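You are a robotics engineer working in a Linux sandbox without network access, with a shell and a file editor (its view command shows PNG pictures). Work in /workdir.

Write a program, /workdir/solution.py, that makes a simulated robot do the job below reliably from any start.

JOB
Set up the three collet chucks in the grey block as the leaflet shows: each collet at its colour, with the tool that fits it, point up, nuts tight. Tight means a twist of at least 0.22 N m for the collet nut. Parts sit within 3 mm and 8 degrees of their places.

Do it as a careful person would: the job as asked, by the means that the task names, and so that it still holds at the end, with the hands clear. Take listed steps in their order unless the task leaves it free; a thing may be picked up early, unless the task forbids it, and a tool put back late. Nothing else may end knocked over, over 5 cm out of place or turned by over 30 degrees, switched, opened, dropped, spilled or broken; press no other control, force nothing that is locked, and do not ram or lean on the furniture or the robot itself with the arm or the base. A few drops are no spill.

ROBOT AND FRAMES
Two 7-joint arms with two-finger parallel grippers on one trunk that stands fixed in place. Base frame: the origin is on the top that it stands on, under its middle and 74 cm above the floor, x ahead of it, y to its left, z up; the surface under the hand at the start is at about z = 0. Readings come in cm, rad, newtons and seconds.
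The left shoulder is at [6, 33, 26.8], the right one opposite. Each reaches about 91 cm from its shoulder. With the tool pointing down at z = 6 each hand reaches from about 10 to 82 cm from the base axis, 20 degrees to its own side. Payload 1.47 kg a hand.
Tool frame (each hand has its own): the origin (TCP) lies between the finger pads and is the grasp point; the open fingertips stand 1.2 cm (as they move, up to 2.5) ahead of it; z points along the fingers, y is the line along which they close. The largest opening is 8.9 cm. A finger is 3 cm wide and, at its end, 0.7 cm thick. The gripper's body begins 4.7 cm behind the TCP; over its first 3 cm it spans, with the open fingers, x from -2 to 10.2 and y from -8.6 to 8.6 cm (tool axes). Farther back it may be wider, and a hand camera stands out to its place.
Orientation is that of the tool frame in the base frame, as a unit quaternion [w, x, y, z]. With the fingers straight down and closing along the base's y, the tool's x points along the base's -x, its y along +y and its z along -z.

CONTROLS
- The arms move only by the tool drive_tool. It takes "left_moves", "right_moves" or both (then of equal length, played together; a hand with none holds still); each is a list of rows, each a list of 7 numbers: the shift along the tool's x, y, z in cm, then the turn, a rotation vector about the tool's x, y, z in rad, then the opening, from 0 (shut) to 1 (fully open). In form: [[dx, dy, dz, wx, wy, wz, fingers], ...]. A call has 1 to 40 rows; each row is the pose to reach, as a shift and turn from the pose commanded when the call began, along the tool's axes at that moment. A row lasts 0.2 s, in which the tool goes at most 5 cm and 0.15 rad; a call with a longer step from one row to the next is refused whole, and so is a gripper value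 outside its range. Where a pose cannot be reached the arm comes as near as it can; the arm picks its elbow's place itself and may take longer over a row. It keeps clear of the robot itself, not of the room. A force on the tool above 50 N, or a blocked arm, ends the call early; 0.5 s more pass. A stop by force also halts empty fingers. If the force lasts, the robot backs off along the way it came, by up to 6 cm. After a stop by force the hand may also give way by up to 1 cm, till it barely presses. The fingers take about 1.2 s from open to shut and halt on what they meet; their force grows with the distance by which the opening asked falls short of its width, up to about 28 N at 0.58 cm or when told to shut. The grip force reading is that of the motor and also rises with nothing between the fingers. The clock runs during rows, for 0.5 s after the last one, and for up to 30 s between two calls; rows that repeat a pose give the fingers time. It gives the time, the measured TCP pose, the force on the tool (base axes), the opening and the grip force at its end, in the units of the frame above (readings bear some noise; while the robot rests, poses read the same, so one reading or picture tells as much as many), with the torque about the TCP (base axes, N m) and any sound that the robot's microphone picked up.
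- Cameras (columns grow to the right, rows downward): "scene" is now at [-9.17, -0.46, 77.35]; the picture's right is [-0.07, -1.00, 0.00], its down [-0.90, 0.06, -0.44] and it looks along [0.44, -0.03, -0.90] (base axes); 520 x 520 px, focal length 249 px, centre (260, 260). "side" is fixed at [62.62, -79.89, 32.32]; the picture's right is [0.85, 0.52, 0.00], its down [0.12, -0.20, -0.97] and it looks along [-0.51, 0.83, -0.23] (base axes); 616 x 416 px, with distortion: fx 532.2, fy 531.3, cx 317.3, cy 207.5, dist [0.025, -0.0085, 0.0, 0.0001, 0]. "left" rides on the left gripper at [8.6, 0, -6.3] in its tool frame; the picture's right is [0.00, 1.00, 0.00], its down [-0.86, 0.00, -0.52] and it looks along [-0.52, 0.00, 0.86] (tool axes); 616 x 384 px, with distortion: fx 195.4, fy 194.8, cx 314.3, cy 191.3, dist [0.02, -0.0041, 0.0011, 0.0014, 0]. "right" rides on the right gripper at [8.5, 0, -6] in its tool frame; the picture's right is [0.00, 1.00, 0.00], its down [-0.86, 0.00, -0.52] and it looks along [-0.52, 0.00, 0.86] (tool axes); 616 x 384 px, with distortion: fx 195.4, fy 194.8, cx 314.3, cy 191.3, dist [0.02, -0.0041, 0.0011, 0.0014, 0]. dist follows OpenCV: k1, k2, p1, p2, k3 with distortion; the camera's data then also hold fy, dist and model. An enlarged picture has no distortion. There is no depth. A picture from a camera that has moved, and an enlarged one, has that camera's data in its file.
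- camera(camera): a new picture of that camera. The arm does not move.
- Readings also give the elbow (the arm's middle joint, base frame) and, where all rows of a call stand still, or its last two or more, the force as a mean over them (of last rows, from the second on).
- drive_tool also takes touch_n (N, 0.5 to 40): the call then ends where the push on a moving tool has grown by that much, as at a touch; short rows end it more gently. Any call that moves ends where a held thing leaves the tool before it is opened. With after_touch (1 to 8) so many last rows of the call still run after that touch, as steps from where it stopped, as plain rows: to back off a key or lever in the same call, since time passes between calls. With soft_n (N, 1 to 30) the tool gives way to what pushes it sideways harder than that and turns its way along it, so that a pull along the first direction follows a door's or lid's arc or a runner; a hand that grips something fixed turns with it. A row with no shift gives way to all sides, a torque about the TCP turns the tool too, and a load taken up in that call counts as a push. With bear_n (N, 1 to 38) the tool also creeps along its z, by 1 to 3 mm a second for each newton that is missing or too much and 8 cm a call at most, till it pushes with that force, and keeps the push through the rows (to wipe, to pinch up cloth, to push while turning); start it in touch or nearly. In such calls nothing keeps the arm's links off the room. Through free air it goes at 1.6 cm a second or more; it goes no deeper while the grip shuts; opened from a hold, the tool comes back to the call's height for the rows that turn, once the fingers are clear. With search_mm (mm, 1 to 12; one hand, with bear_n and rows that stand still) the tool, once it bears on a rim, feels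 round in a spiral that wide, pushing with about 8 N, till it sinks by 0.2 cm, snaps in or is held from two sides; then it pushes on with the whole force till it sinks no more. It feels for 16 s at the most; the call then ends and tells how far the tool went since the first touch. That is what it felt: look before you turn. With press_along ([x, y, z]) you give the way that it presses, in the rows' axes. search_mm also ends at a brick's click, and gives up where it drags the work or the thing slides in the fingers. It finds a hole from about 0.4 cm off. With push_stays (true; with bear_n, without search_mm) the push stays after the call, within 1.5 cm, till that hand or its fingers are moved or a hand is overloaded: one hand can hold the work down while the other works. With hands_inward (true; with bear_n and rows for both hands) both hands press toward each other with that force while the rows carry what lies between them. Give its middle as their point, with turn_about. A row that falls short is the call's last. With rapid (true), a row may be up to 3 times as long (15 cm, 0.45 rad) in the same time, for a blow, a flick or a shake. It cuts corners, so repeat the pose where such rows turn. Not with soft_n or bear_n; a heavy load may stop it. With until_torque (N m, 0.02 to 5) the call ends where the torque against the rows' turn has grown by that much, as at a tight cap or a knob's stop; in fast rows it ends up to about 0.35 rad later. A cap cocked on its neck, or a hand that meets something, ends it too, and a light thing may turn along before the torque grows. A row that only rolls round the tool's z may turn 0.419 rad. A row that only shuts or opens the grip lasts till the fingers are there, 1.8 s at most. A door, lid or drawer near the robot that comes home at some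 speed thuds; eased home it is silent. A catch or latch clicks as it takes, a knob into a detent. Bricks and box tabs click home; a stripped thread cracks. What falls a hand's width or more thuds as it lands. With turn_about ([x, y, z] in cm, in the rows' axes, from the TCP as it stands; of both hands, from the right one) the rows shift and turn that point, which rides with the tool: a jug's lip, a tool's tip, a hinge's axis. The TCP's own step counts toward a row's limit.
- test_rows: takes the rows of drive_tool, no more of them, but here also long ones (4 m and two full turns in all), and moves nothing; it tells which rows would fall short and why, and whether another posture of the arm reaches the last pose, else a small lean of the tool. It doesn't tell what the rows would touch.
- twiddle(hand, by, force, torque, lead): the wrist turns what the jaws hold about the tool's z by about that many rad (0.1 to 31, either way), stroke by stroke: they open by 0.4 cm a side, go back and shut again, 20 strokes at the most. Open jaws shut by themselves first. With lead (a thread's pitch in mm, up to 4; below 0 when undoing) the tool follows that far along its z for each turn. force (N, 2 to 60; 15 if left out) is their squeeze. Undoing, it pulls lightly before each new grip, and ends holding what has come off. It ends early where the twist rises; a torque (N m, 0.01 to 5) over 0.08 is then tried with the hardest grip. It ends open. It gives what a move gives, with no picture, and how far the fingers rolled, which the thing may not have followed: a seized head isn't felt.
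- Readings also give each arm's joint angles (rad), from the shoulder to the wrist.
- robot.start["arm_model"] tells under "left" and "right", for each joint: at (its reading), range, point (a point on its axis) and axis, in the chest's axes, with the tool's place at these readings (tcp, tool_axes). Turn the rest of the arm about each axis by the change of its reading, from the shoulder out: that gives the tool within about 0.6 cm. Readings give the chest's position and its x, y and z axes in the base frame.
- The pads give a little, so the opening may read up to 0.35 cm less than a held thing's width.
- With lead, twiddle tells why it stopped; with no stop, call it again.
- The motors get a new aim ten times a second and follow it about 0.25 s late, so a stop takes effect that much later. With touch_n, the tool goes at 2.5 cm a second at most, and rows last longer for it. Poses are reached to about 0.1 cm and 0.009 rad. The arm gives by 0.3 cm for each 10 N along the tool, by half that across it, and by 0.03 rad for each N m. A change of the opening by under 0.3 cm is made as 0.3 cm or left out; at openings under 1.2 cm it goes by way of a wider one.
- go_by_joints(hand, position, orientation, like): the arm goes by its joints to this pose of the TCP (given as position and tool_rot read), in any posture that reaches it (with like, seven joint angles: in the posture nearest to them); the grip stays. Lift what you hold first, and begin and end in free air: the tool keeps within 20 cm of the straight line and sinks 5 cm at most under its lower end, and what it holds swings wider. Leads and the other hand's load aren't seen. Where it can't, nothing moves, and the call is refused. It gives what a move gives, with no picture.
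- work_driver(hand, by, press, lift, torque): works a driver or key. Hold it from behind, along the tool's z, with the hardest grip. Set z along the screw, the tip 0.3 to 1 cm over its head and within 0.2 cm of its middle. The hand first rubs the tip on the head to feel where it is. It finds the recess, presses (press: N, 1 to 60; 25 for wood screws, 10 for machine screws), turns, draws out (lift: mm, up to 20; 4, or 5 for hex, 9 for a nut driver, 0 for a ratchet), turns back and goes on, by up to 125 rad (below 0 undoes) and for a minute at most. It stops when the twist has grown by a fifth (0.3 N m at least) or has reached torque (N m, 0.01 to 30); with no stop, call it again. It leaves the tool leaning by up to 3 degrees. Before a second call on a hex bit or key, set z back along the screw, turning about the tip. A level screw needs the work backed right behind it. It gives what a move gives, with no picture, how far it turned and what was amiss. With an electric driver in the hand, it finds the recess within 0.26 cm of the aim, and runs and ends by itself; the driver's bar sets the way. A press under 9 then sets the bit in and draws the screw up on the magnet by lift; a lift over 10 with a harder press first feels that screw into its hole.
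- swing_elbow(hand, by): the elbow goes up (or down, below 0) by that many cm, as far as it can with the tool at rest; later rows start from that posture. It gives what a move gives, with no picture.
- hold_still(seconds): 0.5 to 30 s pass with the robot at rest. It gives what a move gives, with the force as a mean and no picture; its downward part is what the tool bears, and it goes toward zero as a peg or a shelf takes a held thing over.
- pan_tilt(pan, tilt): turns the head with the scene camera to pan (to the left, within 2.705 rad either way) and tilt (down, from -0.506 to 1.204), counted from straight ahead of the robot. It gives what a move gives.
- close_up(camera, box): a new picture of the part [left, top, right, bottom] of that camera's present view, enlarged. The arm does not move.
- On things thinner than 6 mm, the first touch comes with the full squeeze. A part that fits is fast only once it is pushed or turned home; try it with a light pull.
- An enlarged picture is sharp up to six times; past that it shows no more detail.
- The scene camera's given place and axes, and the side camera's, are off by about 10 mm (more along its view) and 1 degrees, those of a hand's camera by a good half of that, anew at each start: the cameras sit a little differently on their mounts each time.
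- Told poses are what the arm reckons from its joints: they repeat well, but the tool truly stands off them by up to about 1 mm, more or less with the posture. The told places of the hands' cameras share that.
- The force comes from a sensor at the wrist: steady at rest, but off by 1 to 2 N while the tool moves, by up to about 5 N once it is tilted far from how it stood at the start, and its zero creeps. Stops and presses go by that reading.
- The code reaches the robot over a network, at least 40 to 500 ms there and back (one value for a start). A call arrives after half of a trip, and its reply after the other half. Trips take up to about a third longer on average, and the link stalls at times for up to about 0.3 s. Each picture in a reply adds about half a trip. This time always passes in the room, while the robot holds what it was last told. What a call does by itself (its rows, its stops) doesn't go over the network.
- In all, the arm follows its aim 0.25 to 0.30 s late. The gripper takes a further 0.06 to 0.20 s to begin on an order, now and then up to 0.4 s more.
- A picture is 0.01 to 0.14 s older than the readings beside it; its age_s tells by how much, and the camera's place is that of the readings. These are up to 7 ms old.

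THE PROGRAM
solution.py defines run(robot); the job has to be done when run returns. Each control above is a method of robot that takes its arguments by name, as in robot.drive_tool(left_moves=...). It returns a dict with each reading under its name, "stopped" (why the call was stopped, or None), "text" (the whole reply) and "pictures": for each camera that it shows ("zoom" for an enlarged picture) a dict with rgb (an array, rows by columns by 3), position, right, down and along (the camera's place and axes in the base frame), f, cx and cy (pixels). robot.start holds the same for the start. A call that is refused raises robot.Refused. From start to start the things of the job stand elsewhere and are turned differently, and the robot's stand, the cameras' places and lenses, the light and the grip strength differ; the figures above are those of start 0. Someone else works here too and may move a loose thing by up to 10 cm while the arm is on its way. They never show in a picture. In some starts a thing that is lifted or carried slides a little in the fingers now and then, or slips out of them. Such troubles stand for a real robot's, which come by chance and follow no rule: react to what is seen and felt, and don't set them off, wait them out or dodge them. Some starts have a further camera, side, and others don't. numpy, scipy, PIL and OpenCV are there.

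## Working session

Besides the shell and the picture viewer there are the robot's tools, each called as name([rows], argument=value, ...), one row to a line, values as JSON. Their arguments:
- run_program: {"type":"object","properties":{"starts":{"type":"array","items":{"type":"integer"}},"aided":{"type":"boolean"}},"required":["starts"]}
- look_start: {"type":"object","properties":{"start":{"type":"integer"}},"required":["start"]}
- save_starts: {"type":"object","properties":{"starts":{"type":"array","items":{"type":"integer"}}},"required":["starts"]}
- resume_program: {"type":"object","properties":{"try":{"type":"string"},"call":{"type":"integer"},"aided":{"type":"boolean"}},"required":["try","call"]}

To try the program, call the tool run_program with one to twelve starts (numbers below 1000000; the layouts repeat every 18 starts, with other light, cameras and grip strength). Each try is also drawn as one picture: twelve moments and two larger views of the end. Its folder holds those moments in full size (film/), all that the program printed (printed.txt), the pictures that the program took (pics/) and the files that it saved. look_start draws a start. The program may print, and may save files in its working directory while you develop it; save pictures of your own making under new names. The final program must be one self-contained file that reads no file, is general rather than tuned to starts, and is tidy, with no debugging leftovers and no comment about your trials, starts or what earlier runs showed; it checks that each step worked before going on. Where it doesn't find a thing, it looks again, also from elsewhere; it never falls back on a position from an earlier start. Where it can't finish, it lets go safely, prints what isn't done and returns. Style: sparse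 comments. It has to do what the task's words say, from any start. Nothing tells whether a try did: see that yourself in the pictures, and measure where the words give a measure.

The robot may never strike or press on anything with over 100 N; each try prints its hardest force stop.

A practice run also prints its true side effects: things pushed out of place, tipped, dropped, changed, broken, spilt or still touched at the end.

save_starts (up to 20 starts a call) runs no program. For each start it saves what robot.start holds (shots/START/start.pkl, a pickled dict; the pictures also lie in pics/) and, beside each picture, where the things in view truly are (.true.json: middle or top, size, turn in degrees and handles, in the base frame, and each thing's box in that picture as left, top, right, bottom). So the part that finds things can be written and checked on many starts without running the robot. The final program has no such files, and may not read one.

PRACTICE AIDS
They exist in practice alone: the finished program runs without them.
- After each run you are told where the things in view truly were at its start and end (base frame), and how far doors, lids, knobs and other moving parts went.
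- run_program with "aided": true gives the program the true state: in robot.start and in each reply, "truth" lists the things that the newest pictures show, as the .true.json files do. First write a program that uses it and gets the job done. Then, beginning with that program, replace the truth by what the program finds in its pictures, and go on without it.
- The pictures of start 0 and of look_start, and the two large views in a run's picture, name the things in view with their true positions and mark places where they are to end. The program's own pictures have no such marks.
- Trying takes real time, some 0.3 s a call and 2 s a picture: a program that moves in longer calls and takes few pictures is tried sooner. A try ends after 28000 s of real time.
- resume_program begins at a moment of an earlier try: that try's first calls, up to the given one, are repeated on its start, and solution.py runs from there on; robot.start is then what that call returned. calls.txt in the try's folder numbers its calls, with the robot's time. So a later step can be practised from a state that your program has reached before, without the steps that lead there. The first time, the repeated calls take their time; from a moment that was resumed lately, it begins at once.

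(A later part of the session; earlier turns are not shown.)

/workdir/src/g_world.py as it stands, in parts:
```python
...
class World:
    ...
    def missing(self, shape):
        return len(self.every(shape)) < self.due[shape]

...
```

run_program(starts=[424,425,426,427,428,429,430,431,432,433,434,435], aided=true)

```text
start 424: the program ran to its end; ended at 866 s after 275 calls; force stops 0; side effects: none; picture: runs/047_start424/film.png
truly, at the start (base frame, cm): collet chuck middle [23.5, 40.6, 5.4], turned -82.0 degrees; red collet middle [4.9, -12.2, 1.7], turned -134.0 degrees; gold drill middle [44.2, -21.3, 4.9], turned -74.0 degrees; collet chuck middle [39.7, 25.1, 4.8], turned -105.0 degrees; blue collet middle [7.8, -20.1, 1.7], turned -74.0 degrees; silver reamer middle [45.6, -25.9, 4.9], turned -74.0 degrees; collet chuck middle [22.7, 18.6, 2.3], turned 93.0 degrees; yellow collet middle [14.3, -5.6, 1.7], turned -118.0 degrees; black tap middle [42.9, -16.7, 4.9], turned -74.0 degrees; collet nut middle [40.3, -6.8, 1.0], turned 97.0 degrees; collet nut middle [27.9, -23.3, 1.0], turned -139.0 degrees; collet nut middle [35.6, -37.1, 1.0], turned -161.0 degrees; collet chuck leaflet middle [55.7, 12.8, 13.3], turned -93.0 degrees; drill block middle [44.2, -21.3, 1.5], turned -74.0 degrees; chuck carrier block middle [24.4, 33.9, 2.7], turned -82.0 degrees
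truly, at the end (base frame, cm): collet chuck middle [27.0, -2.5, 5.4], turned -92.0 degrees; red collet middle [27.0, 12.5, 9.5], turned -109.0 degrees; gold drill middle [27.0, 12.4, 11.0], turned -17.0 degrees; collet chuck middle [27.0, 12.5, 5.4], turned -92.0 degrees; blue collet middle [27.0, 5.0, 9.5], turned -75.0 degrees; silver reamer middle [27.0, 5.0, 11.0], turned -32.0 degrees; collet chuck middle [27.0, 5.0, 5.4], turned -92.0 degrees; yellow collet middle [27.0, -2.5, 9.5], turned -106.0 degrees; black tap middle [27.0, -2.5, 11.0], turned -46.0 degrees; collet nut middle [27.0, 12.5, 10.6], turned 116.0 degrees; collet nut middle [27.0, 5.0, 10.6], turned -89.0 degrees; collet nut middle [27.0, -2.5, 10.6], turned -72.0 degrees
All three chucks are set up.

start 425: the program ran to its end; ended at 999 s after 348 calls; force stops 0; side effects: none; picture: runs/047_start425/film.png
truly, at the start (base frame, cm): collet chuck middle [18.0, 24.3, 2.2], turned -102.0 degrees; red collet middle [21.5, -41.3, 1.7], turned -81.0 degrees; gold drill middle [38.4, -29.7, 4.9], turned -97.0 degrees; collet chuck middle [36.0, 14.2, 4.8], turned 6.0 degrees; blue collet middle [26.7, -47.4, 1.7], turned 83.0 degrees; silver reamer middle [37.8, -34.5, 4.9], turned -97.0 degrees; collet chuck middle [37.4, 0.7, 2.2], turned -45.0 degrees; yellow collet middle [15.3, -22.8, 1.7], turned 50.0 degrees; black tap middle [39.0, -25.0, 4.9], turned -97.0 degrees; collet nut middle [19.4, -29.0, 1.0], turned -63.0 degrees; collet nut middle [31.4, -46.1, 1.0], turned -177.0 degrees; collet nut middle [32.6, -52.6, 1.0], turned -142.0 degrees; collet chuck leaflet middle [56.0, -21.3, 13.3], turned -83.0 degrees; drill block middle [38.4, -29.7, 1.5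], turned -97.0 degrees; chuck carrier block middle [27.9, 15.5, 2.7], turned -85.0 degrees
truly, at the end (base frame, cm): collet chuck middle [27.0, -15.0, 5.4], turned -92.0 degrees; red collet middle [27.0, -7.5, 9.5], turned -25.0 degrees; gold drill middle [26.9, -7.6, 11.0], turned -62.0 degrees; collet chuck middle [27.0, -22.5, 5.4], turned 88.0 degrees; blue collet middle [27.0, -15.0, 9.5], turned -131.0 degrees; silver reamer middle [27.1, -15.0, 11.0], turned -60.0 degrees; collet chuck middle [27.0, -7.5, 5.4], turned -92.0 degrees; yellow collet middle [27.0, -22.5, 9.5], turned 52.0 degrees; black tap middle [27.0, -22.5, 11.0], turned -77.0 degrees; collet nut middle [27.0, -7.5, 10.6], turned -35.0 degrees; collet nut middle [27.0, -15.0, 10.6], turned -136.0 degrees; collet nut middle [27.0, -22.5, 10.6], turned -95.0 degrees
red: the chuck stands too high
blue: the chuck stands too high
red: the red collet is not where it was
yellow: the nut slipped out of the fingers
All three chucks are set up.

start 426: the program ran to its end; ended at 932 s after 292 calls; force stops 0; side effects: none; picture: runs/047_start426/film.png
truly, at the start (base frame, cm): collet chuck middle [41.9, 26.2, 4.8], turned 27.0 degrees; red collet middle [26.8, -34.5, 1.7], turned -102.0 degrees; gold drill middle [47.1, -30.6, 4.9], turned -79.0 degrees; collet chuck middle [39.6, 14.6, 4.8], turned 26.0 degrees; blue collet middle [15.4, -40.7, 1.7], turned 96.0 degrees; silver reamer middle [48.0, -35.3, 4.9], turned -79.0 degrees; collet chuck middle [20.2, 2.9, 5.4], turned -113.0 degrees; yellow collet middle [13.5, -24.5, 1.7], turned -63.0 degrees; black tap middle [46.2, -25.8, 4.9], turned -79.0 degrees; collet nut middle [38.6, -18.1, 1.0],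 turned 132.0 degrees; collet nut middle [38.3, -33.8, 1.0], turned -164.0 degrees; collet nut middle [43.4, -48.5, 1.0], turned -2.0 degrees; collet chuck leaflet middle [63.8, -17.8, 13.3], turned -93.0 degrees; drill block middle [47.1, -30.6, 1.5], turned -79.0 degrees; chuck carrier block middle [22.9, 9.1, 2.7], turned -113.0 degrees
truly, at the end (base frame, cm): collet chuck middle [27.0, -22.5, 5.4], turned 88.0 degrees; red collet middle [27.0, -7.4, 9.5], turned -92.0 degrees; gold drill middle [26.9, -7.4, 11.0], turned -47.0 degrees; collet chuck middle [27.0, -15.0, 5.4], turned 88.0 degrees; blue collet middle [27.0, -15.1, 9.5], turned 149.0 degrees; silver reamer middle [27.0, -15.1, 11.0], turned -58.0 degrees; collet chuck middle [27.0, -7.5, 5.4], turned -92.0 degrees; yellow collet middle [27.0, -22.5, 9.5], turned -68.0 degrees; black tap middle [27.1, -22.5, 11.0], turned -78.0 degrees; collet nut middle [27.0, -7.5, 10.6], turned 135.0 degrees; collet nut middle [27.0, -15.0, 10.6], turned -151.0 degrees; collet nut middle [27.0, -22.5, 10.6], turned 12.0 degrees
red: the red collet is not where it was
All three chucks are set up.

start 427: the program ran to its end; ended at 932 s after 289 calls; force stops 0; side effects: none; picture: runs/047_start427/film.png
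truly, at the start (base frame, cm): collet chuck middle [43.1, 21.8, 4.8], turned -163.0 degrees; red collet middle [16.6, -25.7, 1.7], turned -105.0 degrees; gold drill middle [42.1, -28.1, 4.9], turned -100.0 degrees; collet chuck middle [35.8, 22.7, 4.8], turned 84.0 degrees; blue collet middle [31.9, -26.1, 1.7], turned -31.0 degrees; silver reamer middle [41.3, -32.8, 4.9], turned -100.0 degrees; collet chuck middle [41.0, 4.5, 4.8], turned -133.0 degrees; yellow collet middle [16.8, -12.7, 1.7], turned 119.0 degrees; black tap middle [42.9, -23.4, 4.9], turned -100.0 degrees; collet nut middle [37.3, -15.4, 1.0], turned 122.0 degrees; collet nut middle [26.2, -30.3, 1.0], turned -60.0 degrees; collet nut middle [19.5, -46.6, 1.0], turned -19.0 degrees; collet chuck leaflet middle [62.9, -15.2, 13.3], turned -93.0 degrees; drill block middle [42.1, -28.1, 1.5], turned -100.0 degrees; chuck carrier block middle [30.5, 24.0, 2.7], turned -90.0 degrees
truly, at the end (base frame, cm): collet chuck middle [27.0, -12.5, 5.4], turned -92.0 degrees; red collet middle [27.0, 2.5, 9.5], turned -108.0 degrees; gold drill middle [27.0, 2.5, 11.0], turned -47.0 degrees; collet chuck middle [27.0, -5.0, 5.4], turned 88.0 degrees; blue collet middle [27.0, -5.1, 9.5], turned -2.0 degrees; silver reamer middle [27.0, -5.1, 11.0], turned -61.0 degrees; collet chuck middle [27.0, 2.5, 5.4], turned -92.0 degrees; yellow collet middle [27.0, -12.5, 9.5], turned 134.0 degrees; black tap middle [27.0, -12.5, 11.0], turned -91.0 degrees; collet nut middle [27.0, 2.5, 10.6], turned 140.0 degrees; collet nut middle [27.0, -5.0, 10.6], turned -28.0 degrees; collet nut middle [27.0, -12.6, 10.6], turned 27.0 degrees
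red: the red collet is not where it was
All three chucks are set up.

start 428: the program ran to its end; ended at 1039 s after 351 calls; force stops 0; side effects: none; picture: runs/047_start428/film.png
truly, at the start (base frame, cm): collet chuck middle [29.6, 32.9, 4.8], turned -85.0 degrees; red collet middle [8.2, -18.8, 1.7], turned -177.0 degrees; gold drill middle [39.1, -29.7, 4.9], turned -74.0 degrees; collet chuck middle [25.2, 23.4, 4.8], turned 27.0 degrees; blue collet middle [21.7, -36.0, 1.7], turned 90.0 degrees; silver reamer middle [40.4, -34.4, 4.9], turned -74.0 degrees; collet chuck middle [49.7, 5.5, 2.3], turned -59.0 degrees; yellow collet middle [18.9, -23.1, 1.7], turned -117.0 degrees; black tap middle [37.7, -25.1, 4.9], turned -74.0 degrees; collet nut middle [29.0, -29.0, 1.0], turned -134.0 degrees; collet nut middle [28.5, -41.3, 1.0], turned 25.0 degrees; collet nut middle [19.9, -45.2, 1.0], turned 112.0 degrees; chuck carrier block middle [42.0, 8.1, 2.7], turned -88.0 degrees; drill block middle [39.1, -29.7, 1.5], turned -74.0 degrees; collet chuck leaflet middle [65.6, -12.7, 13.3], turned -90.0 degrees
truly, at the end (base frame, cm): collet chuck middle [27.0, -17.5, 5.4], turned 88.0 degrees; gold drill middle [27.0, -2.6, 11.0], turned -32.0 degrees; collet chuck middle [27.0, -10.0, 5.4], turned 88.0 degrees; blue collet middle [27.0, -10.0, 9.5], turned 104.0 degrees; silver reamer middle [27.0, -10.0, 11.0], turned -30.0 degrees; collet chuck middle [27.0, -2.5, 5.4], turned 88.0 degrees; yellow collet middle [27.0, -17.5, 9.5], turned -123.0 degrees; black tap middle [27.1, -17.5, 11.0], turned -49.0 degrees; collet nut middle [27.0, -2.5, 10.6], turned -119.0 degrees; collet nut middle [27.0, -10.0, 10.6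], turned 68.0 degrees; collet nut middle [27.0, -17.5, 10.6], turned 138.0 degrees
red: the chuck stands too high
yellow: the chuck slipped out of the fingers
yellow: the chuck stands too high
All three chucks are set up.

start 429: the program ran to its end; ended at 899 s after 272 calls; force stops 0; side effects: none; picture: runs/047_start429/film.png
truly, at the start (base frame, cm): collet chuck middle [51.3, 21.5, 4.8], turned 57.0 degrees; red collet middle [17.3, -16.3, 1.7], turned -145.0 degrees; gold drill middle [45.4, -27.4, 4.9], turned -76.0 degrees; collet chuck middle [40.9, 8.0, 4.8], turned -153.0 degrees; blue collet middle [32.6, -40.3, 1.7], turned -168.0 degrees; silver reamer middle [46.5, -32.1, 4.9], turned -76.0 degrees; collet chuck middle [33.2, 6.0, 4.8], turned -135.0 degrees; yellow collet middle [16.1, -23.6, 1.7], turned 78.0 degrees; black tap middle [44.2, -22.8, 4.9], turned -76.0 degrees; collet nut middle [39.1, -12.9, 1.0], turned -103.0 degrees; collet nut middle [34.3, -29.0, 1.0], turned -70.0 degrees; collet nut middle [18.0, -35.2, 1.0], turned 30.0 degrees; chuck carrier block middle [30.5, 24.0, 2.7], turned -90.0 degrees; collet chuck leaflet middle [62.6, -13.9, 13.3], turned -85.0 degrees; drill block middle [45.4, -27.4, 1.5], turned -76.0 degrees
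truly, at the end (base frame, cm): collet chuck middle [27.0, -12.5, 5.4], turned 88.0 degrees; red collet middle [27.0, 2.6, 9.5], turned -129.0 degrees; gold drill middle [27.1, 2.6, 11.0], turned -31.0 degrees; collet chuck middle [27.0, -5.0, 5.4], turned 88.0 degrees; blue collet middle [27.0, -5.0, 9.5], turned -136.0 degrees; silver reamer middle [27.0, -5.0, 11.0], turned -33.0 degrees; collet chuck middle [27.0, 2.5, 5.4], turned 88.0 degrees; yellow collet middle [27.0, -12.5, 9.5], turned 88.0 degrees; black tap middle [27.0, -12.5, 11.0], turned -48.0 degrees; collet nut middle [27.0, 2.5, 10.6], turned -87.0 degrees; collet nut middle [27.0, -5.0, 10.6], turned -41.0 degrees; collet nut middle [27.0, -12.5, 10.6], turned 60.0 degrees
All three chucks are set up.

start 430: the program ran to its end; ended at 922 s after 305 calls; force stops 0; side effects: none; picture: runs/047_start430/film.png
truly, at the start (base frame, cm): collet chuck middle [43.6, 29.4, 4.8], turned 59.0 degrees; red collet middle [30.3, -33.5, 1.7], turned 109.0 degrees; gold drill middle [47.5, -28.1, 4.9], turned -69.0 degrees; collet chuck middle [48.3, 10.3, 4.8], turned -148.0 degrees; blue collet middle [15.1, -39.0, 1.7], turned 124.0 degrees; silver reamer middle [49.2, -32.6, 4.9], turned -69.0 degrees; collet chuck middle [26.2, 6.9, 2.3], turned -158.0 degrees; yellow collet middle [15.5, -25.9, 1.7], turned 138.0 degrees; black tap middle [45.8, -23.6, 4.9], turned -69.0 degrees; collet nut middle [17.4, -17.5, 1.0], turned -142.0 degrees; collet nut middle [30.8, -28.2, 1.0], turned -73.0 degrees; collet nut middle [35.6, -47.3, 1.0], turned -2.0 degrees; chuck carrier block middle [30.5, 19.3, 2.7], turned -90.0 degrees; collet chuck leaflet middle [64.0, -13.5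, 13.3], turned -90.0 degrees; drill block middle [47.5, -28.1, 1.5], turned -69.0 degrees
truly, at the end (base frame, cm): collet chuck middle [27.0, -10.0, 5.4], turned 88.0 degrees; red collet middle [27.0, -2.5, 9.5], turned 122.0 degrees; gold drill middle [27.0, -2.5, 11.0], turned -17.0 degrees; collet chuck middle [27.0, -2.5, 5.4], turned -92.0 degrees; blue collet middle [27.0, -10.0, 9.5], turned -180.0 degrees; silver reamer middle [27.0, -10.1, 11.0], turned -8.0 degrees; collet chuck middle [27.0, -17.5, 5.4], turned -92.0 degrees; yellow collet middle [27.0, -17.5, 9.5], turned 132.0 degrees; black tap middle [27.0, -17.5, 11.0], turned -47.0 degrees; collet nut middle [27.0, -2.5, 10.6], turned -136.0 degrees; collet nut middle [27.0, -10.0, 10.6], turned 28.0 degrees; collet nut middle [27.0, -17.5, 10.6], turned 26.0 degrees
yellow: the chuck has to be taken anew for the yellow place
All three chucks are set up.

start 431: the program ran to its end; ended at 1035 s after 311 calls; force stops 0; side effects: none; picture: runs/047_start431/film.png
truly, at the start (base frame, cm): collet chuck middle [22.4, 23.9, 4.8], turned -51.0 degrees; red collet middle [29.6, -41.2, 1.7], turned -3.0 degrees; gold drill middle [44.0, -37.5, 4.9], turned -94.0 degrees; collet chuck middle [43.8, 20.3, 4.8], turned 2.0 degrees; blue collet middle [26.7, -49.0, 1.7], turned -92.0 degrees; silver reamer middle [43.7, -42.3, 4.9], turned -94.0 degrees; collet chuck middle [45.0, 6.7, 4.8], turned -51.0 degrees; yellow collet middle [34.6, -18.9, 1.7], turned -37.0 degrees; black tap middle [44.4, -32.7, 4.9], turned -94.0 degrees; collet nut middle [38.7, -26.3, 1.0], turned -12.0 degrees; collet nut middle [35.8, -34.9, 1.0], turned 30.0 degrees; collet nut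 middle [24.5, -56.0, 1.0], turned -79.0 degrees; chuck carrier block middle [30.5, 14.0, 2.7], turned -90.0 degrees; collet chuck leaflet middle [64.6, -11.1, 13.3], turned -88.0 degrees; drill block middle [44.0, -37.5, 1.5], turned -94.0 degrees
truly, at the end (base frame, cm): collet chuck middle [27.0, -15.0, 5.4], turned -92.0 degrees; red collet middle [27.0, -7.5, 9.5], turned 88.0 degrees; gold drill middle [27.0, -7.5, 11.0], turned -47.0 degrees; collet chuck middle [27.0, -22.5, 5.4], turned 88.0 degrees; blue collet middle [27.0, -15.0, 9.5], turned -18.0 degrees; silver reamer middle [27.0, -15.0, 11.0], turned -63.0 degrees; collet chuck middle [27.0, -7.5, 5.4], turned 88.0 degrees; yellow collet middle [27.0, -22.4, 9.5], turned -41.0 degrees; black tap middle [27.0, -22.4, 11.0], turned -77.0 degrees; collet nut middle [27.0, -7.5, 10.6], turned 62.0 degrees; collet nut middle [27.0, -15.0, 10.6], turned 43.0 degrees; collet nut middle [27.0, -22.5, 10.6], turned -34.0 degrees
blue: the chuck stands too high
All three chucks are set up.

start 432: the program ran to its end; ended at 1452 s after 491 calls; force stops 0; side effects: none; picture: runs/047_start432/film.png
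truly, at the start (base frame, cm): collet chuck middle [14.3, 20.5, 4.8], turned -136.0 degrees; red collet middle [25.8, -27.0, 1.7], turned 135.0 degrees; gold drill middle [45.8, -33.1, 4.9], turned -95.0 degrees; collet chuck middle [22.0, 19.7, 4.8], turned 158.0 degrees; blue collet middle [19.3, -36.3, 1.7], turned 56.0 degrees; silver reamer middle [45.4, -37.9, 4.9], turned -95.0 degrees; collet chuck middle [20.7, 10.9, 2.2], turned 33.0 degrees; yellow collet middle [7.5, -14.3, 1.7], turned 96.0 degrees; black tap middle [46.2, -28.4, 4.9], turned -95.0 degrees; collet nut middle [17.9, -19.4, 1.0], turned 176.0 degrees; collet nut middle [37.6, -26.4, 1.0], turned 49.0 degrees; collet nut middle [28.3, -34.3, 1.0], turned -47.0 degrees; collet chuck leaflet middle [53.6, 1.2, 13.3], turned -106.0 degrees; chuck carrier block middle [30.5, 24.0, 2.7], turned -90.0 degrees; drill block middle [45.8, -33.1, 1.5], turned -95.0 degrees
truly, at the end (base frame, cm): collet chuck middle [27.0, -12.5, 5.4], turned 88.0 degrees; red collet middle [27.0, 2.5, 9.5], turned -167.0 degrees; gold drill middle [26.9, 2.5, 11.0], turned -47.0 degrees; collet chuck middle [27.0, -5.0, 5.4], turned 88.0 degrees; blue collet middle [27.1, -5.0, 9.5], turned 58.0 degrees; silver reamer middle [27.1, -5.0, 11.0], turned -48.0 degrees; collet chuck middle [27.0, 2.5, 5.4], turned -92.0 degrees; yellow collet middle [27.0, -12.5, 9.5], turned 106.0 degrees; black tap middle [26.9, -12.6, 11.0], turned -61.0 degrees; collet nut middle [27.0, 2.5, 10.6], turned -153.0 degrees; collet nut middle [27.0, -5.0, 10.6], turned 62.0 degrees; collet nut middle [27.0, -12.5, 10.6], turned -19.0 degrees
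red: the chuck stands too high
yellow: the yellow collet is not where it was
red: the gold drill could not be gripped where it was
red: the gold drill could not be gripped where it was
red: the gold drill could not be gripped where it was
red: the gold drill could not be gripped where it was
red: the gold drill could not be gripped where it was
red: the gold drill could not be gripped where it was
red: the gold drill could not be gripped where it was
blue: the silver reamer could not be gripped where it was
blue: the silver reamer could not be gripped where it was
blue: the silver reamer could not be gripped where it was
blue: the silver reamer could not be gripped where it was
blue: the silver reamer could not be gripped where it was
blue: the silver reamer could not be gripped where it was
blue: the silver reamer could not be gripped where it was
yellow: the black tap could not be gripped where it was
yellow: the black tap could not be gripped where it was
yellow: the black tap could not be gripped where it was
yellow: the black tap could not be gripped where it was
yellow: the black tap could not be gripped where it was
yellow: the black tap could not be gripped where it was
yellow: the black tap could not be gripped where it was
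red: the gold drill could not be gripped where it was
red: the gold drill could not be gripped where it was
red: the gold drill could not be gripped where it was
red: the gold drill could not be gripped where it was
red: the gold drill could not be gripped where it was
red: the gold drill could not be gripped where it was
red: the gold drill could not be gripped where it was
blue: the silver reamer could not be gripped where it was
blue: the silver reamer could not be gripped where it was
blue: the silver reamer could not be gripped where it was
blue: the silver reamer could not be gripped where it was
blue: the silver reamer could not be gripped where it was
blue: the silver reamer could not be gripped where it was
blue: the silver reamer could not be gripped where it was
yellow: the black tap could not be gripped where it was
yellow: the black tap could not be gripped where it was
yellow: the black tap could not be gripped where it was
yellow: the black tap could not be gripped where it was
yellow: the black tap could not be gripped where it was
All three chucks are set up.

start 433: the program ran to its end; ended at 1010 s after 300 calls; force stops 0; side effects: none; picture: runs/047_start433/film.png
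truly, at the start (base frame, cm): collet chuck middle [19.3, 34.7, 4.8], turned -175.0 degrees; red collet middle [6.0, -10.2, 1.7], turned 57.0 degrees; gold drill middle [47.7, -18.7, 4.9], turned -107.0 degrees; collet chuck middle [43.6, 24.6, 4.8], turned 170.0 degrees; blue collet middle [6.9, -22.0, 1.7], turned -61.0 degrees; silver reamer middle [46.3, -23.3, 4.9], turned -107.0 degrees; collet chuck middle [36.9, 25.8, 4.8], turned 82.0 degrees; yellow collet middle [14.8, -7.9, 1.7], turned 5.0 degrees; black tap middle [49.1, -14.1, 4.9], turned -107.0 degrees; collet nut middle [40.9, -5.6, 1.0], turned 135.0 degrees; collet nut middle [26.7, -21.3, 1.0], turned -102.0 degrees; collet nut middle [38.9, -19.3, 1.0], turned 171.0 degrees; chuck carrier block middle [30.5, 34.0, 2.7], turned -90.0 degrees; collet chuck leaflet middle [61.0, 17.9, 13.3], turned -96.0 degrees; drill block middle [47.7, -18.7, 1.5], turned -107.0 degrees
truly, at the end (base frame, cm): collet chuck middle [27.0, -2.5, 5.4], turned 88.0 degrees; red collet middle [27.0, 12.5, 9.5], turned 118.0 degrees; gold drill middle [27.0, 12.5, 11.0], turned -47.0 degrees; collet chuck middle [27.0, 5.0, 5.4], turned 88.0 degrees; blue collet middle [26.9, 5.0, 9.5], turned 14.0 degrees; silver reamer middle [26.9, 5.0, 11.0], turned -64.0 degrees; collet chuck middle [27.0, 12.5, 5.4], turned 88.0 degrees; yellow collet middle [27.0, -2.5, 9.5], turned 6.0 degrees; black tap middle [27.0, -2.5, 11.0], turned -106.0 degrees; collet nut middle [27.0, 12.5, 10.6], turned 150.0 degrees; collet nut middle [27.0, 5.0, 10.6], turned -60.0 degrees; collet nut middle [27.0, -2.5, 10.6], turned -159.0 degrees
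All three chucks are set up.

start 434: the program ran to its end; ended at 936 s after 281 calls; force stops 0; side effects: none; picture: runs/047_start434/film.png
truly, at the start (base frame, cm): collet chuck middle [39.8, 11.4, 4.8], turned 152.0 degrees; red collet middle [16.6, -33.8, 1.7], turned -151.0 degrees; gold drill middle [40.3, -37.9, 4.9], turned -92.0 degrees; collet chuck middle [18.9, 9.3, 5.4], turned -72.0 degrees; blue collet middle [15.9, -46.7, 1.7], turned 11.0 degrees; silver reamer middle [40.1, -42.7, 4.9], turned -92.0 degrees; collet chuck middle [40.4, 0.4, 4.8], turned -152.0 degrees; yellow collet middle [17.8, -25.7, 1.7], turned -82.0 degrees; black tap middle [40.4, -33.1, 4.9], turned -92.0 degrees; collet nut middle [46.9, -32.0, 1.0], turned 82.0 degrees; collet nut middle [23.0, -40.0, 1.0], turned -89.0 degrees; collet nut middle [47.9, -58.5, 1.0], turned 149.0 degrees; chuck carrier block middle [18.9, 9.3, 2.7], turned -72.0 degrees; drill block middle [40.3, -37.9, 1.5], turned -92.0 degrees; collet chuck leaflet middle [64.8, -21.8, 13.3], turned -91.0 degrees
truly, at the end (base frame, cm): collet chuck middle [27.0, -27.5, 5.4], turned 88.0 degrees; red collet middle [27.0, -12.5, 9.5], turned -106.0 degrees; gold drill middle [27.0, -12.5, 11.0], turned -45.0 degrees; collet chuck middle [27.0, -20.0, 5.4], turned -92.0 degrees; blue collet middle [27.0, -20.0, 9.5], turned 78.0 degrees; silver reamer middle [27.0, -19.9, 11.0], turned -48.0 degrees; collet chuck middle [27.0, -12.5, 5.4], turned 90.0 degrees; yellow collet middle [27.0, -27.5, 9.5], turned -178.0 degrees; black tap middle [27.0, -27.5, 11.0], turned -77.0 degrees; collet nut middle [27.0, -20.0, 10.6], turned 80.0 degrees; collet nut middle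 [27.0, -12.5, 10.6], turned -47.0 degrees; collet nut middle [27.0, -27.5, 10.6], turned 161.0 degrees
All three chucks are set up.

start 435: the program ran to its end; ended at 997 s after 299 calls; force stops 0; side effects: none; picture: runs/047_start435/film.png
truly, at the start (base frame, cm): collet chuck middle [13.0, -1.0, 4.8], turned -78.0 degrees; red collet middle [10.4, -43.0, 1.7], turned -157.0 degrees; gold drill middle [41.1, -53.5, 4.9], turned -84.0 degrees; collet chuck middle [43.3, -5.3, 4.8], turned 174.0 degrees; blue collet middle [2.4, -60.3, 1.7], turned 170.0 degrees; silver reamer middle [41.6, -58.3, 4.9], turned -84.0 degrees; collet chuck middle [39.1, -22.6, 4.8], turned 92.0 degrees; yellow collet middle [17.1, -41.1, 1.7], turned -111.0 degrees; black tap middle [40.6, -48.7, 4.9], turned -84.0 degrees; collet nut middle [29.7, -37.3, 1.0], turned -92.0 degrees; collet nut middle [33.3, -57.9, 1.0], turned 2.0 degrees; collet nut middle [38.7, -66.2, 1.0], turned -124.0 degrees; chuck carrier block middle [25.5, -1.0, 2.7], turned -90.0 degrees
truly, at the end (base frame, cm): collet chuck middle [22.0, -30.0, 5.4], turned -92.0 degrees; red collet middle [22.0, -22.5, 9.5], turned -88.0 degrees; gold drill middle [22.0, -22.5, 11.0], turned -46.0 degrees; collet chuck middle [22.0, -37.5, 5.4], turned 89.0 degrees; blue collet middle [22.0, -30.1, 9.5], turned 59.0 degrees; silver reamer middle [22.0, -30.1, 11.0], turned 18.0 degrees; collet chuck middle [22.0, -22.5, 5.4], turned 88.0 degrees; yellow collet middle [22.0, -37.5, 9.5], turned -34.0 degrees; black tap middle [22.0, -37.6, 11.0], turned -39.0 degrees; collet nut middle [22.0, -22.5, 10.6], turned -78.0 degrees; collet nut middle [22.0, -30.0, 10.6], turned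 62.0 degrees; collet nut middle [22.0, -37.5, 10.6], turned -83.0 degrees
yellow: the fingers did not close on the yellow collet
yellow: the nut is not where it was
All three chucks are set up.
```

```bash
cd /workdir; sed -n '/fill red 2/,/fill red 3/p' runs/047_start432/say.txt | cut -c1-170 | awk 'NR<22'; echo ...; grep -n -B14 -A12 "go approach.*\[ 4[4-7]" runs/047_start432/say.txt | cut -c1-170 | head -50; echo; sed -n '/fill blue 0/,/fill yellow 0/p' runs/047_start431/say.txt | cut -c1-190;  sed -n '/fill yellow 1/,/fill red 2/p' runs/047_start435/say.txt | cut -c1-190
```

```text
[205 p47 690s] ===== fill red 2
[213 p47 714s] go look right [ 46.9 -34.3  31.9] yaw -60 pitch 0 cost 2.6
[214 p48 716s] observe eye [ 42. -27.  38.] missing ['leaflet']
[214 p48 716s] !! red: the gold drill could not be gripped where it was
[216 p48 725s] go look right [ 44.2 -33.4  31.9] yaw 180 pitch 0 cost 2.6
[217 p49 728s] observe eye [ 53. -33.  38.] missing ['leaflet']
[217 p49 728s] !! red: the gold drill could not be gripped where it was
[219 p49 736s] go look right [ 46.3 -31.5  31.9] yaw 60 pitch 0 cost 2.6
[220 p50 738s] observe eye [ 42. -39.  38.] missing ['leaflet']
[220 p50 738s] !! red: the gold drill could not be gripped where it was
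[225 p50 748s] go look right [ 41.3 -32.7  21.7] yaw -0 pitch 0 cost 2.8
[226 p51 752s] observe eye [ 33. -33.  28.] missing ['leaflet']
[226 p51 752s] !! red: the gold drill could not be gripped where it was
[228 p51 760s] go look right [ 46.2 -31.6  31.9] yaw 60 pitch 0 cost 4.1
[229 p52 762s] observe eye [ 42. -39.  38.] missing ['leaflet']
[229 p52 762s] !! red: the gold drill could not be gripped where it was
[231 p52 770s] go look right [ 44.  -33.5  31.9] yaw 180 pitch 0 cost 4.1
[232 p53 774s] observe eye [ 53. -33.  38.] missing ['leaflet']
[232 p53 774s] !! red: the gold drill could not be gripped where it was
[236 p53 788s] go look right [ 37.5 -48.   16.1] yaw -120 pitch 45 cost 3.6
[237 p54 791s] observe eye [ 38. -46.  26.] missing ['leaflet']
...
225-[350 p83 1140s]  refine grey block sup 0.87 [27.11 -4.89 -0.  ] 
226-[350 p83 1142s] observe eye [ 56. -23.  44.] missing ['leaflet']
227-[350 p83 1144s] DRAG False black tap [('black tap', [46.2, -28.4, 4.9], 0)]
228-[350 p83 1144s] !! yellow: the black tap could not be gripped where it was
229-[352 p83 1149s] go look right [ 46.9 -27.7  29.3] yaw 150 pitch 0 cost 0.8
230-[353 p84 1153s] observe eye [ 55. -32.  35.] missing ['leaflet']
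231-[353 p84 1155s] DRAG False black tap [('black tap', [46.2, -28.4, 4.9], 0)]
232-[353 p84 1155s] !! yellow: the black tap could not be gripped where it was
233-[355 p84 1160s] go look right [ 47.7 -28.7  38.1] yaw 90 pitch 0 cost 1.6
234-[356 p85 1163s] observe eye [ 48. -37.  44.] missing ['leaflet']
235-[356 p85 1165s] DRAG False black tap [('black tap', [46.2, -28.4, 4.9], 0)]
236-[356 p85 1165s] !! yellow: the black tap could not be gripped where it was
237-[358 p85 1169s] go look right [ 38.5 -12.2  33.4] yaw 120 pitch 30 cost 2.3
238-[359 p86 1171s] observe eye [ 41. -16.  43.] missing []
239:[361 p86 1174s] go approach right [ 46.2 -28.4   8.5] yaw 75 pitch 0 cost 0.0
240-[363 p87 1176s]  refine grey block sup 0.94 [27.36 -5.31 -0.  ] 
241-[363 p87 1177s] observe eye [ 44. -37.  26.] missing []
242-[365 p88 1180s]  refine drill block sup 1.00 [ 45.77 -33.22   0.  ] 
243-[370 p88 1192s] go insert right [ 26.9 -12.5  17.6] yaw 111 pitch -0 cost 0.0
244-[371 p89 1193s]  fit black tap sup 0.92 foot [ 26.92 -12.34  14.64] d [-0.16 -0.02  0.11] deg [ 0.2 -0.7 -0. ]
245-[371 p89 1193s]  GRIP prior true-est [-0.07 -0.07 -0.05] tilt 0/0.2 | post true-est [-0.04 -0.07 -0.07] tilt 0/0.1
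246-[371 p89 1193s]  fit stack sup 0.72 foot [ 26.98 -12.6   -0.  ] d [ 0.05 -0.08  0.  ] deg [ 0.   0.  -0.5]
247-[372 p89 1202s]  feel False tcp [ 26.98 -12.6   14.63] foot [ 26.95 -12.57   6.61] F [0.0, -0.3, 0.3] w 1.16
248-[375 p90 1205s]  SIGHT True black tap sup 0.89 dz -0.05 true-est [ 0.08 -0.04  0.15] tilt 1/0.0
249-[375 p90 1205s] ===== fill red 2
250:[377 p90 1209s] go approach right [ 45.8 -33.2   8.5] yaw 75 pitch 0 cost 0.0
251-[379 p91 1210s] observe eye [ 44. -42.  26.] missing []
252-[381 p92 1214s]  refine drill block sup 1.00 [ 45.74 -33.21   0.  ] 
253-[386 p92 1225s] go insert right [26.9  2.5 17.5] yaw 125 pitch -0 cost 0.0
254-[387 p93 1226s]  fit gold drill sup 1.00 foot [26.9   2.59 14.68] d [-0.15 -0.    0.06] deg [ 0.1  1.3 -0. ]
255-[387 p93 1226s]  GRIP prior true-est [-0.02 -0.03  0.04] tilt 0/0.0 | post true-est [ 0.02 -0.03  0.09] tilt 0/0.0
256-[387 p93 1226s]  fit stack sup 0.82 foot [26.95  2.48 -0.  ] d [-0.03  0.02  0.  ] deg [ 0.   0.  -0.1]
257-[388 p93 1234s]  feel False tcp [26.95  2.56 14.61] foot [26.98  2.54  6.72] F [0.1, -0.2, 0.4] w 0.8
258-[391 p94 1238s]  SIGHT True gold drill sup 0.83 dz 0.00 true-est [-0.04 -0.08 -0.  ] tilt 0/0.0
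259-[391 p94 1238s] ===== fill blue 2
260:[393 p94 1242s] go approach right [ 45.3 -38.    8.5] yaw 60 pitch 0 cost 0.0
261-[395 p95 1244s] observe eye [ 41. -46.  25.] missing []
262-[397 p96 1248s]  refine drill block sup 0.99 [ 45.7  -33.18   0.  ] 
263-[402 p96 1259s] go insert right [27.  -5.  17.6] yaw 110 pitch -0 cost 0.0
264-[403 p97 1260s]  fit silver reamer sup 0.91 foot [26.83 -4.79 14.43] d [-0.21  0.01  0.2 ] deg [ 0.1 -0.1 -0. ]
265-[403 p97 1260s]  GRIP prior true-est [-0.09  0.01  0.03] tilt 0/0.3 | post true-est [-0.06  0.01 -0.01] tilt 0/0.4
266-[403 p97 1260s]  fit stack sup 0.76 foot [26.99 -5.03 -0.  ] d [ 0.02 -0.03  0.  ] deg [ 0.   0.  -0.4]
267-[404 p97 1267s]  feel False tcp [27.05 -5.04 14.62] foot [27.07 -4.99  6.6 ] F [0.1, -0.1, 0.5] w 1.0
268-[407 p98 1271s]  SIGHT True silver reamer sup 0.90 dz -0.04 true-est [0.02 0.04 0.04] tilt 0/0.0
269-[407 p98 1271s] ===== fill red 3
270-[410 p98 1276s] go approach right [ 18.  -19.2   3.2] yaw 75 pitch 15 cost 0.8
271-[412 p99 1277s] observe eye [ 17. -26.  24.] missing []
272-[414 p100 1282s]  refine nut sup 0.98 [ 17.9  -19.44   0.  ] true-est [-0.    0.04 -0.02] tilt 0/0.0

[79 p21 256s] ===== fill blue 0
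[81 p21 264s] go approach left [22.6 23.8  9.7] yaw 165 pitch -15 cost 0.4
[83 p22 270s] observe eye [32. 21. 26.] missing ['blue collet']
[85 p23 275s]  refine chuck sup 0.90 [22.31 23.92  0.  ] true-est [ 0.09 -0.02  0.  ] tilt 0/0.0 yaw -0.8
[90 p23 294s] go insert left [ 27.1 -14.8  11.8] yaw -145 pitch -15 cost 2.5
[91 p24 296s]  fit chuck sup 0.88 foot [ 26.92 -14.91  11.98] d [-0.01 -0.06  0.08] deg [0.5 0.8 0.5]
[91 p24 296s]  GRIP prior true-est [ 0.02 -0.03 -0.06] tilt 1/0.1 yaw -0.1 | post true-est [ 0.02 -0.03 -0.07] tilt 1/0.1 yaw 0.2
[91 p24 296s]  fit grey block sup 0.90 foot [ 26.92 -14.98  -0.  ] d [-0.02 -0.05  0.  ] deg [ 0.   0.  -0.1]
[92 p24 309s]  feel False tcp [ 27.16 -14.84  11.2 ] foot [ 26.98 -14.98   1.47] F [0.3, 0.3, -2.4] w 3.08
[95 p25 315s]  SIGHT False chuck sup 0.68 dz 0.81 true-est [0.08 0.   0.07] tilt 0/0.0 yaw 0.5
[97 p25 319s] go look left [ 30.9 -12.5  20.1] yaw -150 pitch -15 cost 0.5
[99 p26 322s]  SIGHT False chuck sup 0.78 dz 0.81 true-est [0.07 0.02 0.07] tilt 0/0.0 yaw 1.3
[99 p26 322s] !! blue: the chuck stands too high
[101 p26 331s] go approach left [ 26.9 -15.   10.8] yaw 75 pitch 0 cost 0.0
[108 p26 360s] go insert left [ 26.9 -15.   11.5] yaw -14 pitch 0 cost 0.0
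[109 p27 362s]  fit chuck sup 0.85 foot [ 27.   -15.02  11.91] d [-0.07  0.02  0.05] deg [-0.2  0.8 -0.5]
[109 p27 362s]  GRIP prior true-est [-0.07  0.04 -0.04] tilt 0/0.0 yaw 0.8 | post true-est [-0.05  0.04 -0.01] tilt 0/0.1 yaw 0.5
[109 p27 362s]  fit grey block sup 0.96 foot [ 26.96 -14.96  -0.  ] d [0.03 0.02 0.  ] deg [0.  0.  0.3]
[110 p27 382s]  feel False tcp [ 26.93 -14.95   9.99] foot [ 26.93 -14.96   0.62] F [-0.3, -0.4, -2.7] w 3.0
[113 p28 391s]  SIGHT True chuck sup 0.88 dz 0.02 true-est [ 0.04 -0.04  0.06] tilt 0/0.0 yaw -0.1
[113 p28 391s] ===== fill yellow 0
[106 p26 475s] ===== fill yellow 1
[111 p26 490s] REFUSED go_by_joints [ 17.4 -41.1  31. ] it found no way there; nothing moved
[118 p26 500s] go approach right [ 17.4 -41.1   5. ] yaw 30 pitch 15 cost 2.0
[120 p27 503s]  refine grey block sup 0.86 [ 21.85 -30.42  -0.  ] 
[120 p27 504s] observe eye [ 12. -45.  26.] missing []
[122 p28 511s]  refine yellow collet sup 0.62 [ 17.02 -41.18   0.  ] true-est [0.08 0.08 0.  ] tilt 0/0.0
[125 p28 519s] !! yellow: the fingers did not close on the yellow collet
[132 p28 531s] go look right [ 19.7 -42.6  28.5] yaw 90 pitch 0 cost 1.5
[134 p29 534s]  refine grey block sup 0.68 [ 22.01 -30.69  -0.  ] 
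[134 p29 535s] observe eye [ 20. -51.  35.] missing ['yellow collet']
[136 p29 539s] go look right [ 15.7 -62.6  28.5] yaw 90 pitch 0 cost 0.8
[137 p30 541s] observe eye [ 16. -71.  35.] missing []
[140 p30 547s] go approach right [ 16.4 -43.2   4.8] yaw -135 pitch 60 cost 3.4
[142 p31 549s]  refine grey block sup 0.89 [ 22.14 -29.84  -0.  ] 
[142 p31 550s] observe eye [ 15. -44.  28.] missing []
[144 p32 557s]  refine yellow collet sup 0.69 [ 17.31 -41.74   0.  ] true-est [-0.11 -0.06  0.  ] tilt 0/0.0
[149 p32 573s] go insert right [ 22.4 -39.2  13.8] yaw -76 pitch 60 cost 0.0
[150 p33 575s]  fit yellow collet sup 0.46 foot [ 22.17 -37.8   12.36] d [-1.22  0.1   0.52] deg [-0.3 -4.  -0.7]
[150 p33 577s]  fit yellow collet sup 0.65 foot [ 22.08 -37.95  13.93] d [ 0.47 -0.02 -0.6 ] deg [0.1 2.6 0.2]
[150 p33 577s]  GRIP prior true-est [-0.22  0.05 -0.41] tilt 1/0.1 | post true-est [-0.11  0.05 -0.29] tilt 1/0.2
[150 p33 577s]  fit stack sup 0.73 foot [ 22.   -37.31  -0.  ] d [-0.06  0.32  0.  ] deg [ 0.   0.  -6.5]
[152 p33 586s] go insert right [ 22.6 -38.7  13.8] yaw -68 pitch 60 cost 0.0
[153 p34 591s]  fit yellow collet sup 0.63 foot [ 22.06 -37.45  14.14] d [ 0.3  -0.03 -0.32] deg [0.2 3.  0.3]
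[153 p34 596s]  fit yellow collet sup 0.66 foot [ 22.06 -37.45  14.04] d [ 0.6  -0.02 -0.5 ] deg [0.2 2.6 0.2]
[153 p34 596s]  GRIP prior true-est [-0.07 -0.04 -0.28] tilt 1/0.2 | post true-est [-0.05 -0.04 -0.22] tilt 1/0.2
[153 p34 596s]  fit stack sup 0.75 foot [ 22.   -37.37  -0.  ] d [ 0.   -0.05  0.  ] deg [ 0.   0.  -0.3]
[154 p34 607s]  feel False tcp [ 22.52 -38.62  12.84] foot [ 22.01 -37.34   8.07] F [-0.6, 0.4, 1.6] w 1.92
[157 p35 612s]  SIGHT True yellow collet sup 0.72 dz 0.04 true-est [ 0.06 -0.13  0.01] tilt 1/0.0
[157 p35 612s] ===== fill red 2
```

```bash
cd /workdir; grep -n "observe" runs/047_start432/say.txt | cut -c1-120 | head -24; grep -c "missing.*leaflet" runs/04[0367]*/say.txt | awk -F: '$2>0{printf "%s:%s ", substr($1,6,12),$2}'; echo; cat src/d_see.py
```

```text
3:[16 p4 40s] observe eye [28. -8. 42.] missing ['yellow collet']
6:[19 p5 53s] observe eye [ 4. -8. 42.] missing ['yellow collet']
10:[34 p10 109s] observe eye [60.  4. 42.] missing ['leaflet', 'yellow collet']
12:[37 p11 137s] observe eye [32. 36. 42.] missing ['leaflet', 'yellow collet']
14:[42 p12 171s] observe eye [ 53. -39.  40.] missing ['leaflet', 'yellow collet']
16:[45 p13 187s] observe eye [ 16. -52.  42.] missing ['leaflet', 'yellow collet']
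18:[50 p14 202s] observe eye [38. 18. 36.] missing ['leaflet', 'yellow collet']
20:[53 p15 213s] observe eye [23. 51. 40.] missing ['leaflet', 'yellow collet']
22:[56 p16 224s] observe eye [48. 44. 42.] missing ['leaflet', 'yellow collet']
24:[59 p17 235s] observe eye [26. 48. 50.] missing ['leaflet', 'yellow collet']
27:[65 p18 256s] observe eye [15.  2. 23.] missing ['leaflet', 'yellow collet']
47:[100 p25 372s] observe eye [27. 11. 25.] missing ['leaflet', 'yellow collet']
57:[117 p29 438s] observe eye [22. 13. 23.] missing ['leaflet', 'yellow collet']
67:[139 p33 503s] observe eye [ 35. -24.  20.] missing ['leaflet']
77:[159 p37 552s] observe eye [ 28. -44.  16.] missing ['leaflet']
87:[175 p41 603s] observe eye [16. -9. 20.] missing ['leaflet']
93:[183 p43 629s] observe eye [ 12. -12.  36.] missing ['leaflet']
95:[193 p44 653s] observe eye [ 18. -12.  16.] missing ['leaflet']
105:[214 p48 716s] observe eye [ 42. -27.  38.] missing ['leaflet']
108:[217 p49 728s] observe eye [ 53. -33.  38.] missing ['leaflet']
111:[220 p50 738s] observe eye [ 42. -39.  38.] missing ['leaflet']
114:[226 p51 752s] observe eye [ 33. -33.  28.] missing ['leaflet']
117:[229 p52 762s] observe eye [ 42. -39.  38.] missing ['leaflet']
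120:[232 p53 774s] observe eye [ 53. -33.  38.] missing ['leaflet']
040_start219:1 040_start238:1 040_start240:3 040_start241:2 040_start250:2 040_start255:1 040_start259:4 040_start273:1 040_start277:2 040_start291:1 043_start400:1 043_start401:2 043_start402:2 043_start403:4 043_start404:1 043_start405:2 043_start408:1 043_start409:4 043_start410:2 043_start412:6 046_start411:1 046_start413:3 046_start415:1 046_start416:5 046_start417:1 046_start418:1 046_start419:1 046_start420:3 046_start421:2 046_start422:1 046_start423:3 047_start426:5 047_start427:1 047_start428:2 047_start429:1 047_start430:5 047_start431:3 047_start432:54 047_start433:1 047_start434:5 047_start435:1 


# ---------------------------------------------------------------- pictures

TABLE, HOLE, DARK, SLATE, STEEL, BRIGHT, RED, BLUE, YELLOW, GOLD, WOOD, FLANK, PAPER, UNKNOWN = range(14)
SHADES = np.array([(1, 1, 1), (.1, .1, .1), (.3, .27, .32), (.5, .55, .7), (1.05, 1, 1.05), (1.8, 1.6, 1.7),
                   (1.7, .5, .5), (.5, .7, 1.6), (1.9, 1.4, .3), (1.2, .7, .1), (1.4, 1, .65), (.8, .55, .32),
                   (1.6, 1.5, 1.4), (1, 1, 1)])
COLOURED = (RED, BLUE, YELLOW, GOLD, WOOD, FLANK)


def ramp(x, zero, one):
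    return np.clip((x - zero) / (one - zero), 0, 1)


def hues(tones):
    """Lightness, redness and blueness on a log scale."""
    r, g, b = np.moveaxis(np.log(tones + 0.06) - np.log(1.06), -1, 0).astype(np.float32)
    return (r + g + b) / 3, r - g, b - g


def likeness(tones, burnt):
    """For each material, how much each pixel (given relative to the table's colour) looks like it."""
    light, a, b = hues(tones)
    chroma = np.hypot(a, b)
    grey, black = ramp(chroma, 0.28, 0.18), ramp(light, -0.7, -1.05)
    white = burnt * grey * ramp(light, 0.1, 0.2)
    table = ramp(chroma, 0.075, 0.04) * (1 - black) * ramp(light, 0.55, 0.35) * (1 - white)
    cream = ramp(a - b, 0.03, 0.06) * ramp(chroma, 0.2, 0.14) * ramp(light, -0.6, -0.3)
    bluish = ramp(b, 0.035, 0.07) * grey
    dark = np.maximum(black * grey, bluish * ramp(light, -0.05, -0.3) * ramp(a, -0.04, 0))
    warm = ramp(-b, 0.1, 0.2) * ramp(a, 0.03, 0.1) * ramp(a + b, 0.45, 0.25)
    golden = ramp(-b - a, 0.15, 0.35)
    wood = warm * (1 - golden) * ramp(a, 0.1, 0.17)
    return np.array([
        table, ramp(light, -0.4, -0.8), dark,
        np.maximum(black * grey, bluish * ramp(light, 0.3, 0.1) * ramp(a, 0.06, 0.02)),
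        np.maximum(grey * (1 - 0.3 * table - 0.6 * dark), 0.4 * wood), grey * (0.4 + 0.6 * ramp(light, 0, 0.35)),
        ramp(a + b, 0.2, 0.45) * ramp(a, 0.2, 0.35), ramp(b, 0.24, 0.36), warm * golden, warm * golden,
        *[np.maximum(wood, 0.4 * black)] * 2, np.clip(cream + white, 0.45, 1) * (1 - table), 1 + 0 * table], np.float32)


def fill(image, uv, value):
    cv2.fillConvexPoly(image, np.round(np.clip(uv, -2e4, 2e4) * 16).astype(np.int32), int(value), shift=4)


def picture_pose(picture):
    axes = np.transpose([picture["right"], picture["down"], picture["along"]])
    return pose(picture["position"], Rotation.from_matrix(axes).as_matrix())


class Lens:
    """A pinhole camera at pose T (x to the right, y down, z along the view)."""

    def __init__(self, T, f, centre, size):
        self.T, self.f, self.centre, self.size = T, f, np.array(centre, float), np.array(size)

    def pixels(self, seen):
        return self.centre + self.f * seen[..., :2] / np.maximum(seen[..., 2:], 0.5)

    def project(self, points):
        return self.pixels(apply(inverse(self.T), points))

    def at_height(self, uv, z):
        uv = (np.asarray(uv, float) - self.centre) / self.f
        rays = np.concatenate([uv, np.ones_like(uv[..., :1])], -1) @ self.T[:3, :3].T
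        return self.T[:3, 3] + rays * (z - self.T[2, 3]) / np.minimum(rays[..., 2:], -0.02)

    def scale(self, point):
        """Pixels for each cm at that point."""
        return self.f / max(0.5, apply(inverse(self.T), point)[2])

    def inside(self, uv, border=0):
        return ((uv >= border) & (uv <= self.size - 1 - border)).all(-1)

    def grid(self):
        return np.stack(np.meshgrid(*map(np.arange, self.size)), -1)


class View(Lens):
    """An undistorted picture whose colours are taken relative to the table's."""

    def __init__(self, picture, camera, tool, width, robot_solids):
        self.rgb = np.asarray(picture["rgb"], np.float32)
        centre = picture["cx"] - 0.5, picture["cy"] - 0.5
        super().__init__(tool @ camera.mount, picture["f"], centre, self.rgb.shape[1::-1])
        self.camera, self.tool, self.width = camera, tool, width
        balls = gripper_balls(width)[:-4]
        self.robot = [Solid(s.T, s.half, s.slack + 0.5) for s in robot_solids]
        self.robot += [Solid.ball(apply(tool, b[:3]), b[3] + 0.25) for b in balls]
        self.blocked = self.covered(self.robot)
        smooth = cv2.GaussianBlur(self.rgb, (0, 0), 0.9)
        self.ground = self.at_height(self.grid(), 0)
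        ahead, aside = np.abs(self.ground[..., 0] - 30), np.abs(self.ground[..., 1])
        if camera.tint is None:
            camera.tint = commonest_colour(smooth[(ahead < 25) & (aside < 55)])
        light, a, b = hues(smooth / camera.tint)
        bare = (ahead < 40) & (aside < 90) & (np.hypot(a, b) < 0.03) & (np.abs(light) < 0.6) & (smooth.max(2) < 245)
        tint = np.median(smooth[bare], 0) if bare.mean() > 0.1 else camera.tint
        self.tones = (self.rgb / tint).astype(np.float32)
        self.likeness = likeness(smooth / tint, ramp(smooth.max(2), 238, 250))

    def covered(self, solids):
        image, back = np.zeros(self.size[::-1], np.uint8), inverse(self.T)
        for solid in solids:
            seen = apply(back, solid.corners())
            seen = seen[seen[:, 2] > np.maximum(0.5, 0.05 * norm(seen, axis=1))]
            if len(seen) > 2:
                fill(image, cv2.convexHull(self.pixels(seen).astype(np.float32))[:, 0], 1)
        return image > 0

    def linkage(self):
        """The pixels that the links behind the fingers may cover."""
        tip, pad = tip_reach(self.width), self.width / 2
        return self.covered([Solid(self.tool @ pose((0, side * (pad + 2.2), tip - 5.9)), (1.9, 1.9, 2.3))
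                             for side in (-1, 1)])

    def error_at(self, point):
        """How well this picture tells the place of a thing there."""
        ray = point - self.T[:3, 3]
        slant = norm(ray) / max(1, abs(ray[2]))
        return 0.008 * max(0, norm(ray) - 10) * slant + 0.6 / self.scale(point) + (not self.camera.calibrated)


def commonest_colour(pixels):
    pixels = pixels[pixels.min(1) > 45]
    _, a, b = hues(pixels / 130)
    counts, *bounds = np.histogram2d(a, b, 80, [(-0.4, 0.4)] * 2)
    i, j = np.unravel_index(cv2.GaussianBlur(counts, (0, 0), 1).argmax(), counts.shape)
    return np.median(pixels[np.hypot(a - bounds[0][i] - 0.005, b - bounds[1][j] - 0.005) < 0.025], 0)


class Camera:
    """A hand's camera; mount is its pose in the tool frame."""

    def __init__(self, hand):
        self.hand, self.full = hand, hand.robot.start["pictures"][hand.name]
        self.mount = inverse(hand.T) @ picture_pose(self.full)
        self.tint, self.calibrated = None, False

    def take(self, points):
        """A picture, enlarged so that it just holds the points."""
        hand, full = self.hand, self.full
        size = np.array(full["rgb"].shape[1::-1])
        uv = np.clip(Lens(hand.T @ self.mount, full["f"], (full["cx"], full["cy"]), size).project(points), 0, size)
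        half = size * np.clip(((np.ptp(uv, axis=0) + 14) / size).max() / 2, 1 / 12, 1 / 2)
        centre = np.clip((uv.min(0) + uv.max(0)) / 2, half, size - half)
        box = [int(round(v)) for v in (*(centre - half), *(centre + half))]
        picture = hand.robot.close_up(camera=hand.name, box=box)["pictures"]["zoom"]
        return View(picture, self, hand.T, hand.width, hand.arm() + hand.other.body() + POLE)

    def calibrate(self, table_point):
        self.take(around(table_point, 22))
        views = []
        for width in (1.5, 5, OPENING):
            self.hand.set_gap(width)
            self.hand.rest()
            fingers = 1.2 * fingers_shape(width).corners + SPHERE[::4, None] * 0.6
            views.append(self.take(apply(self.hand.T, fingers).reshape(-1, 3)))
            views[-1].width = width
        mount, support = mount_from_fingers(views, self.mount)
        if support > 0.7:
            self.mount, self.calibrated = mount, True
```

```bash
cd /workdir; python3 lg.py 047_432:4,5,10,11,12,14 cols=3
```

```text
(no output)
```

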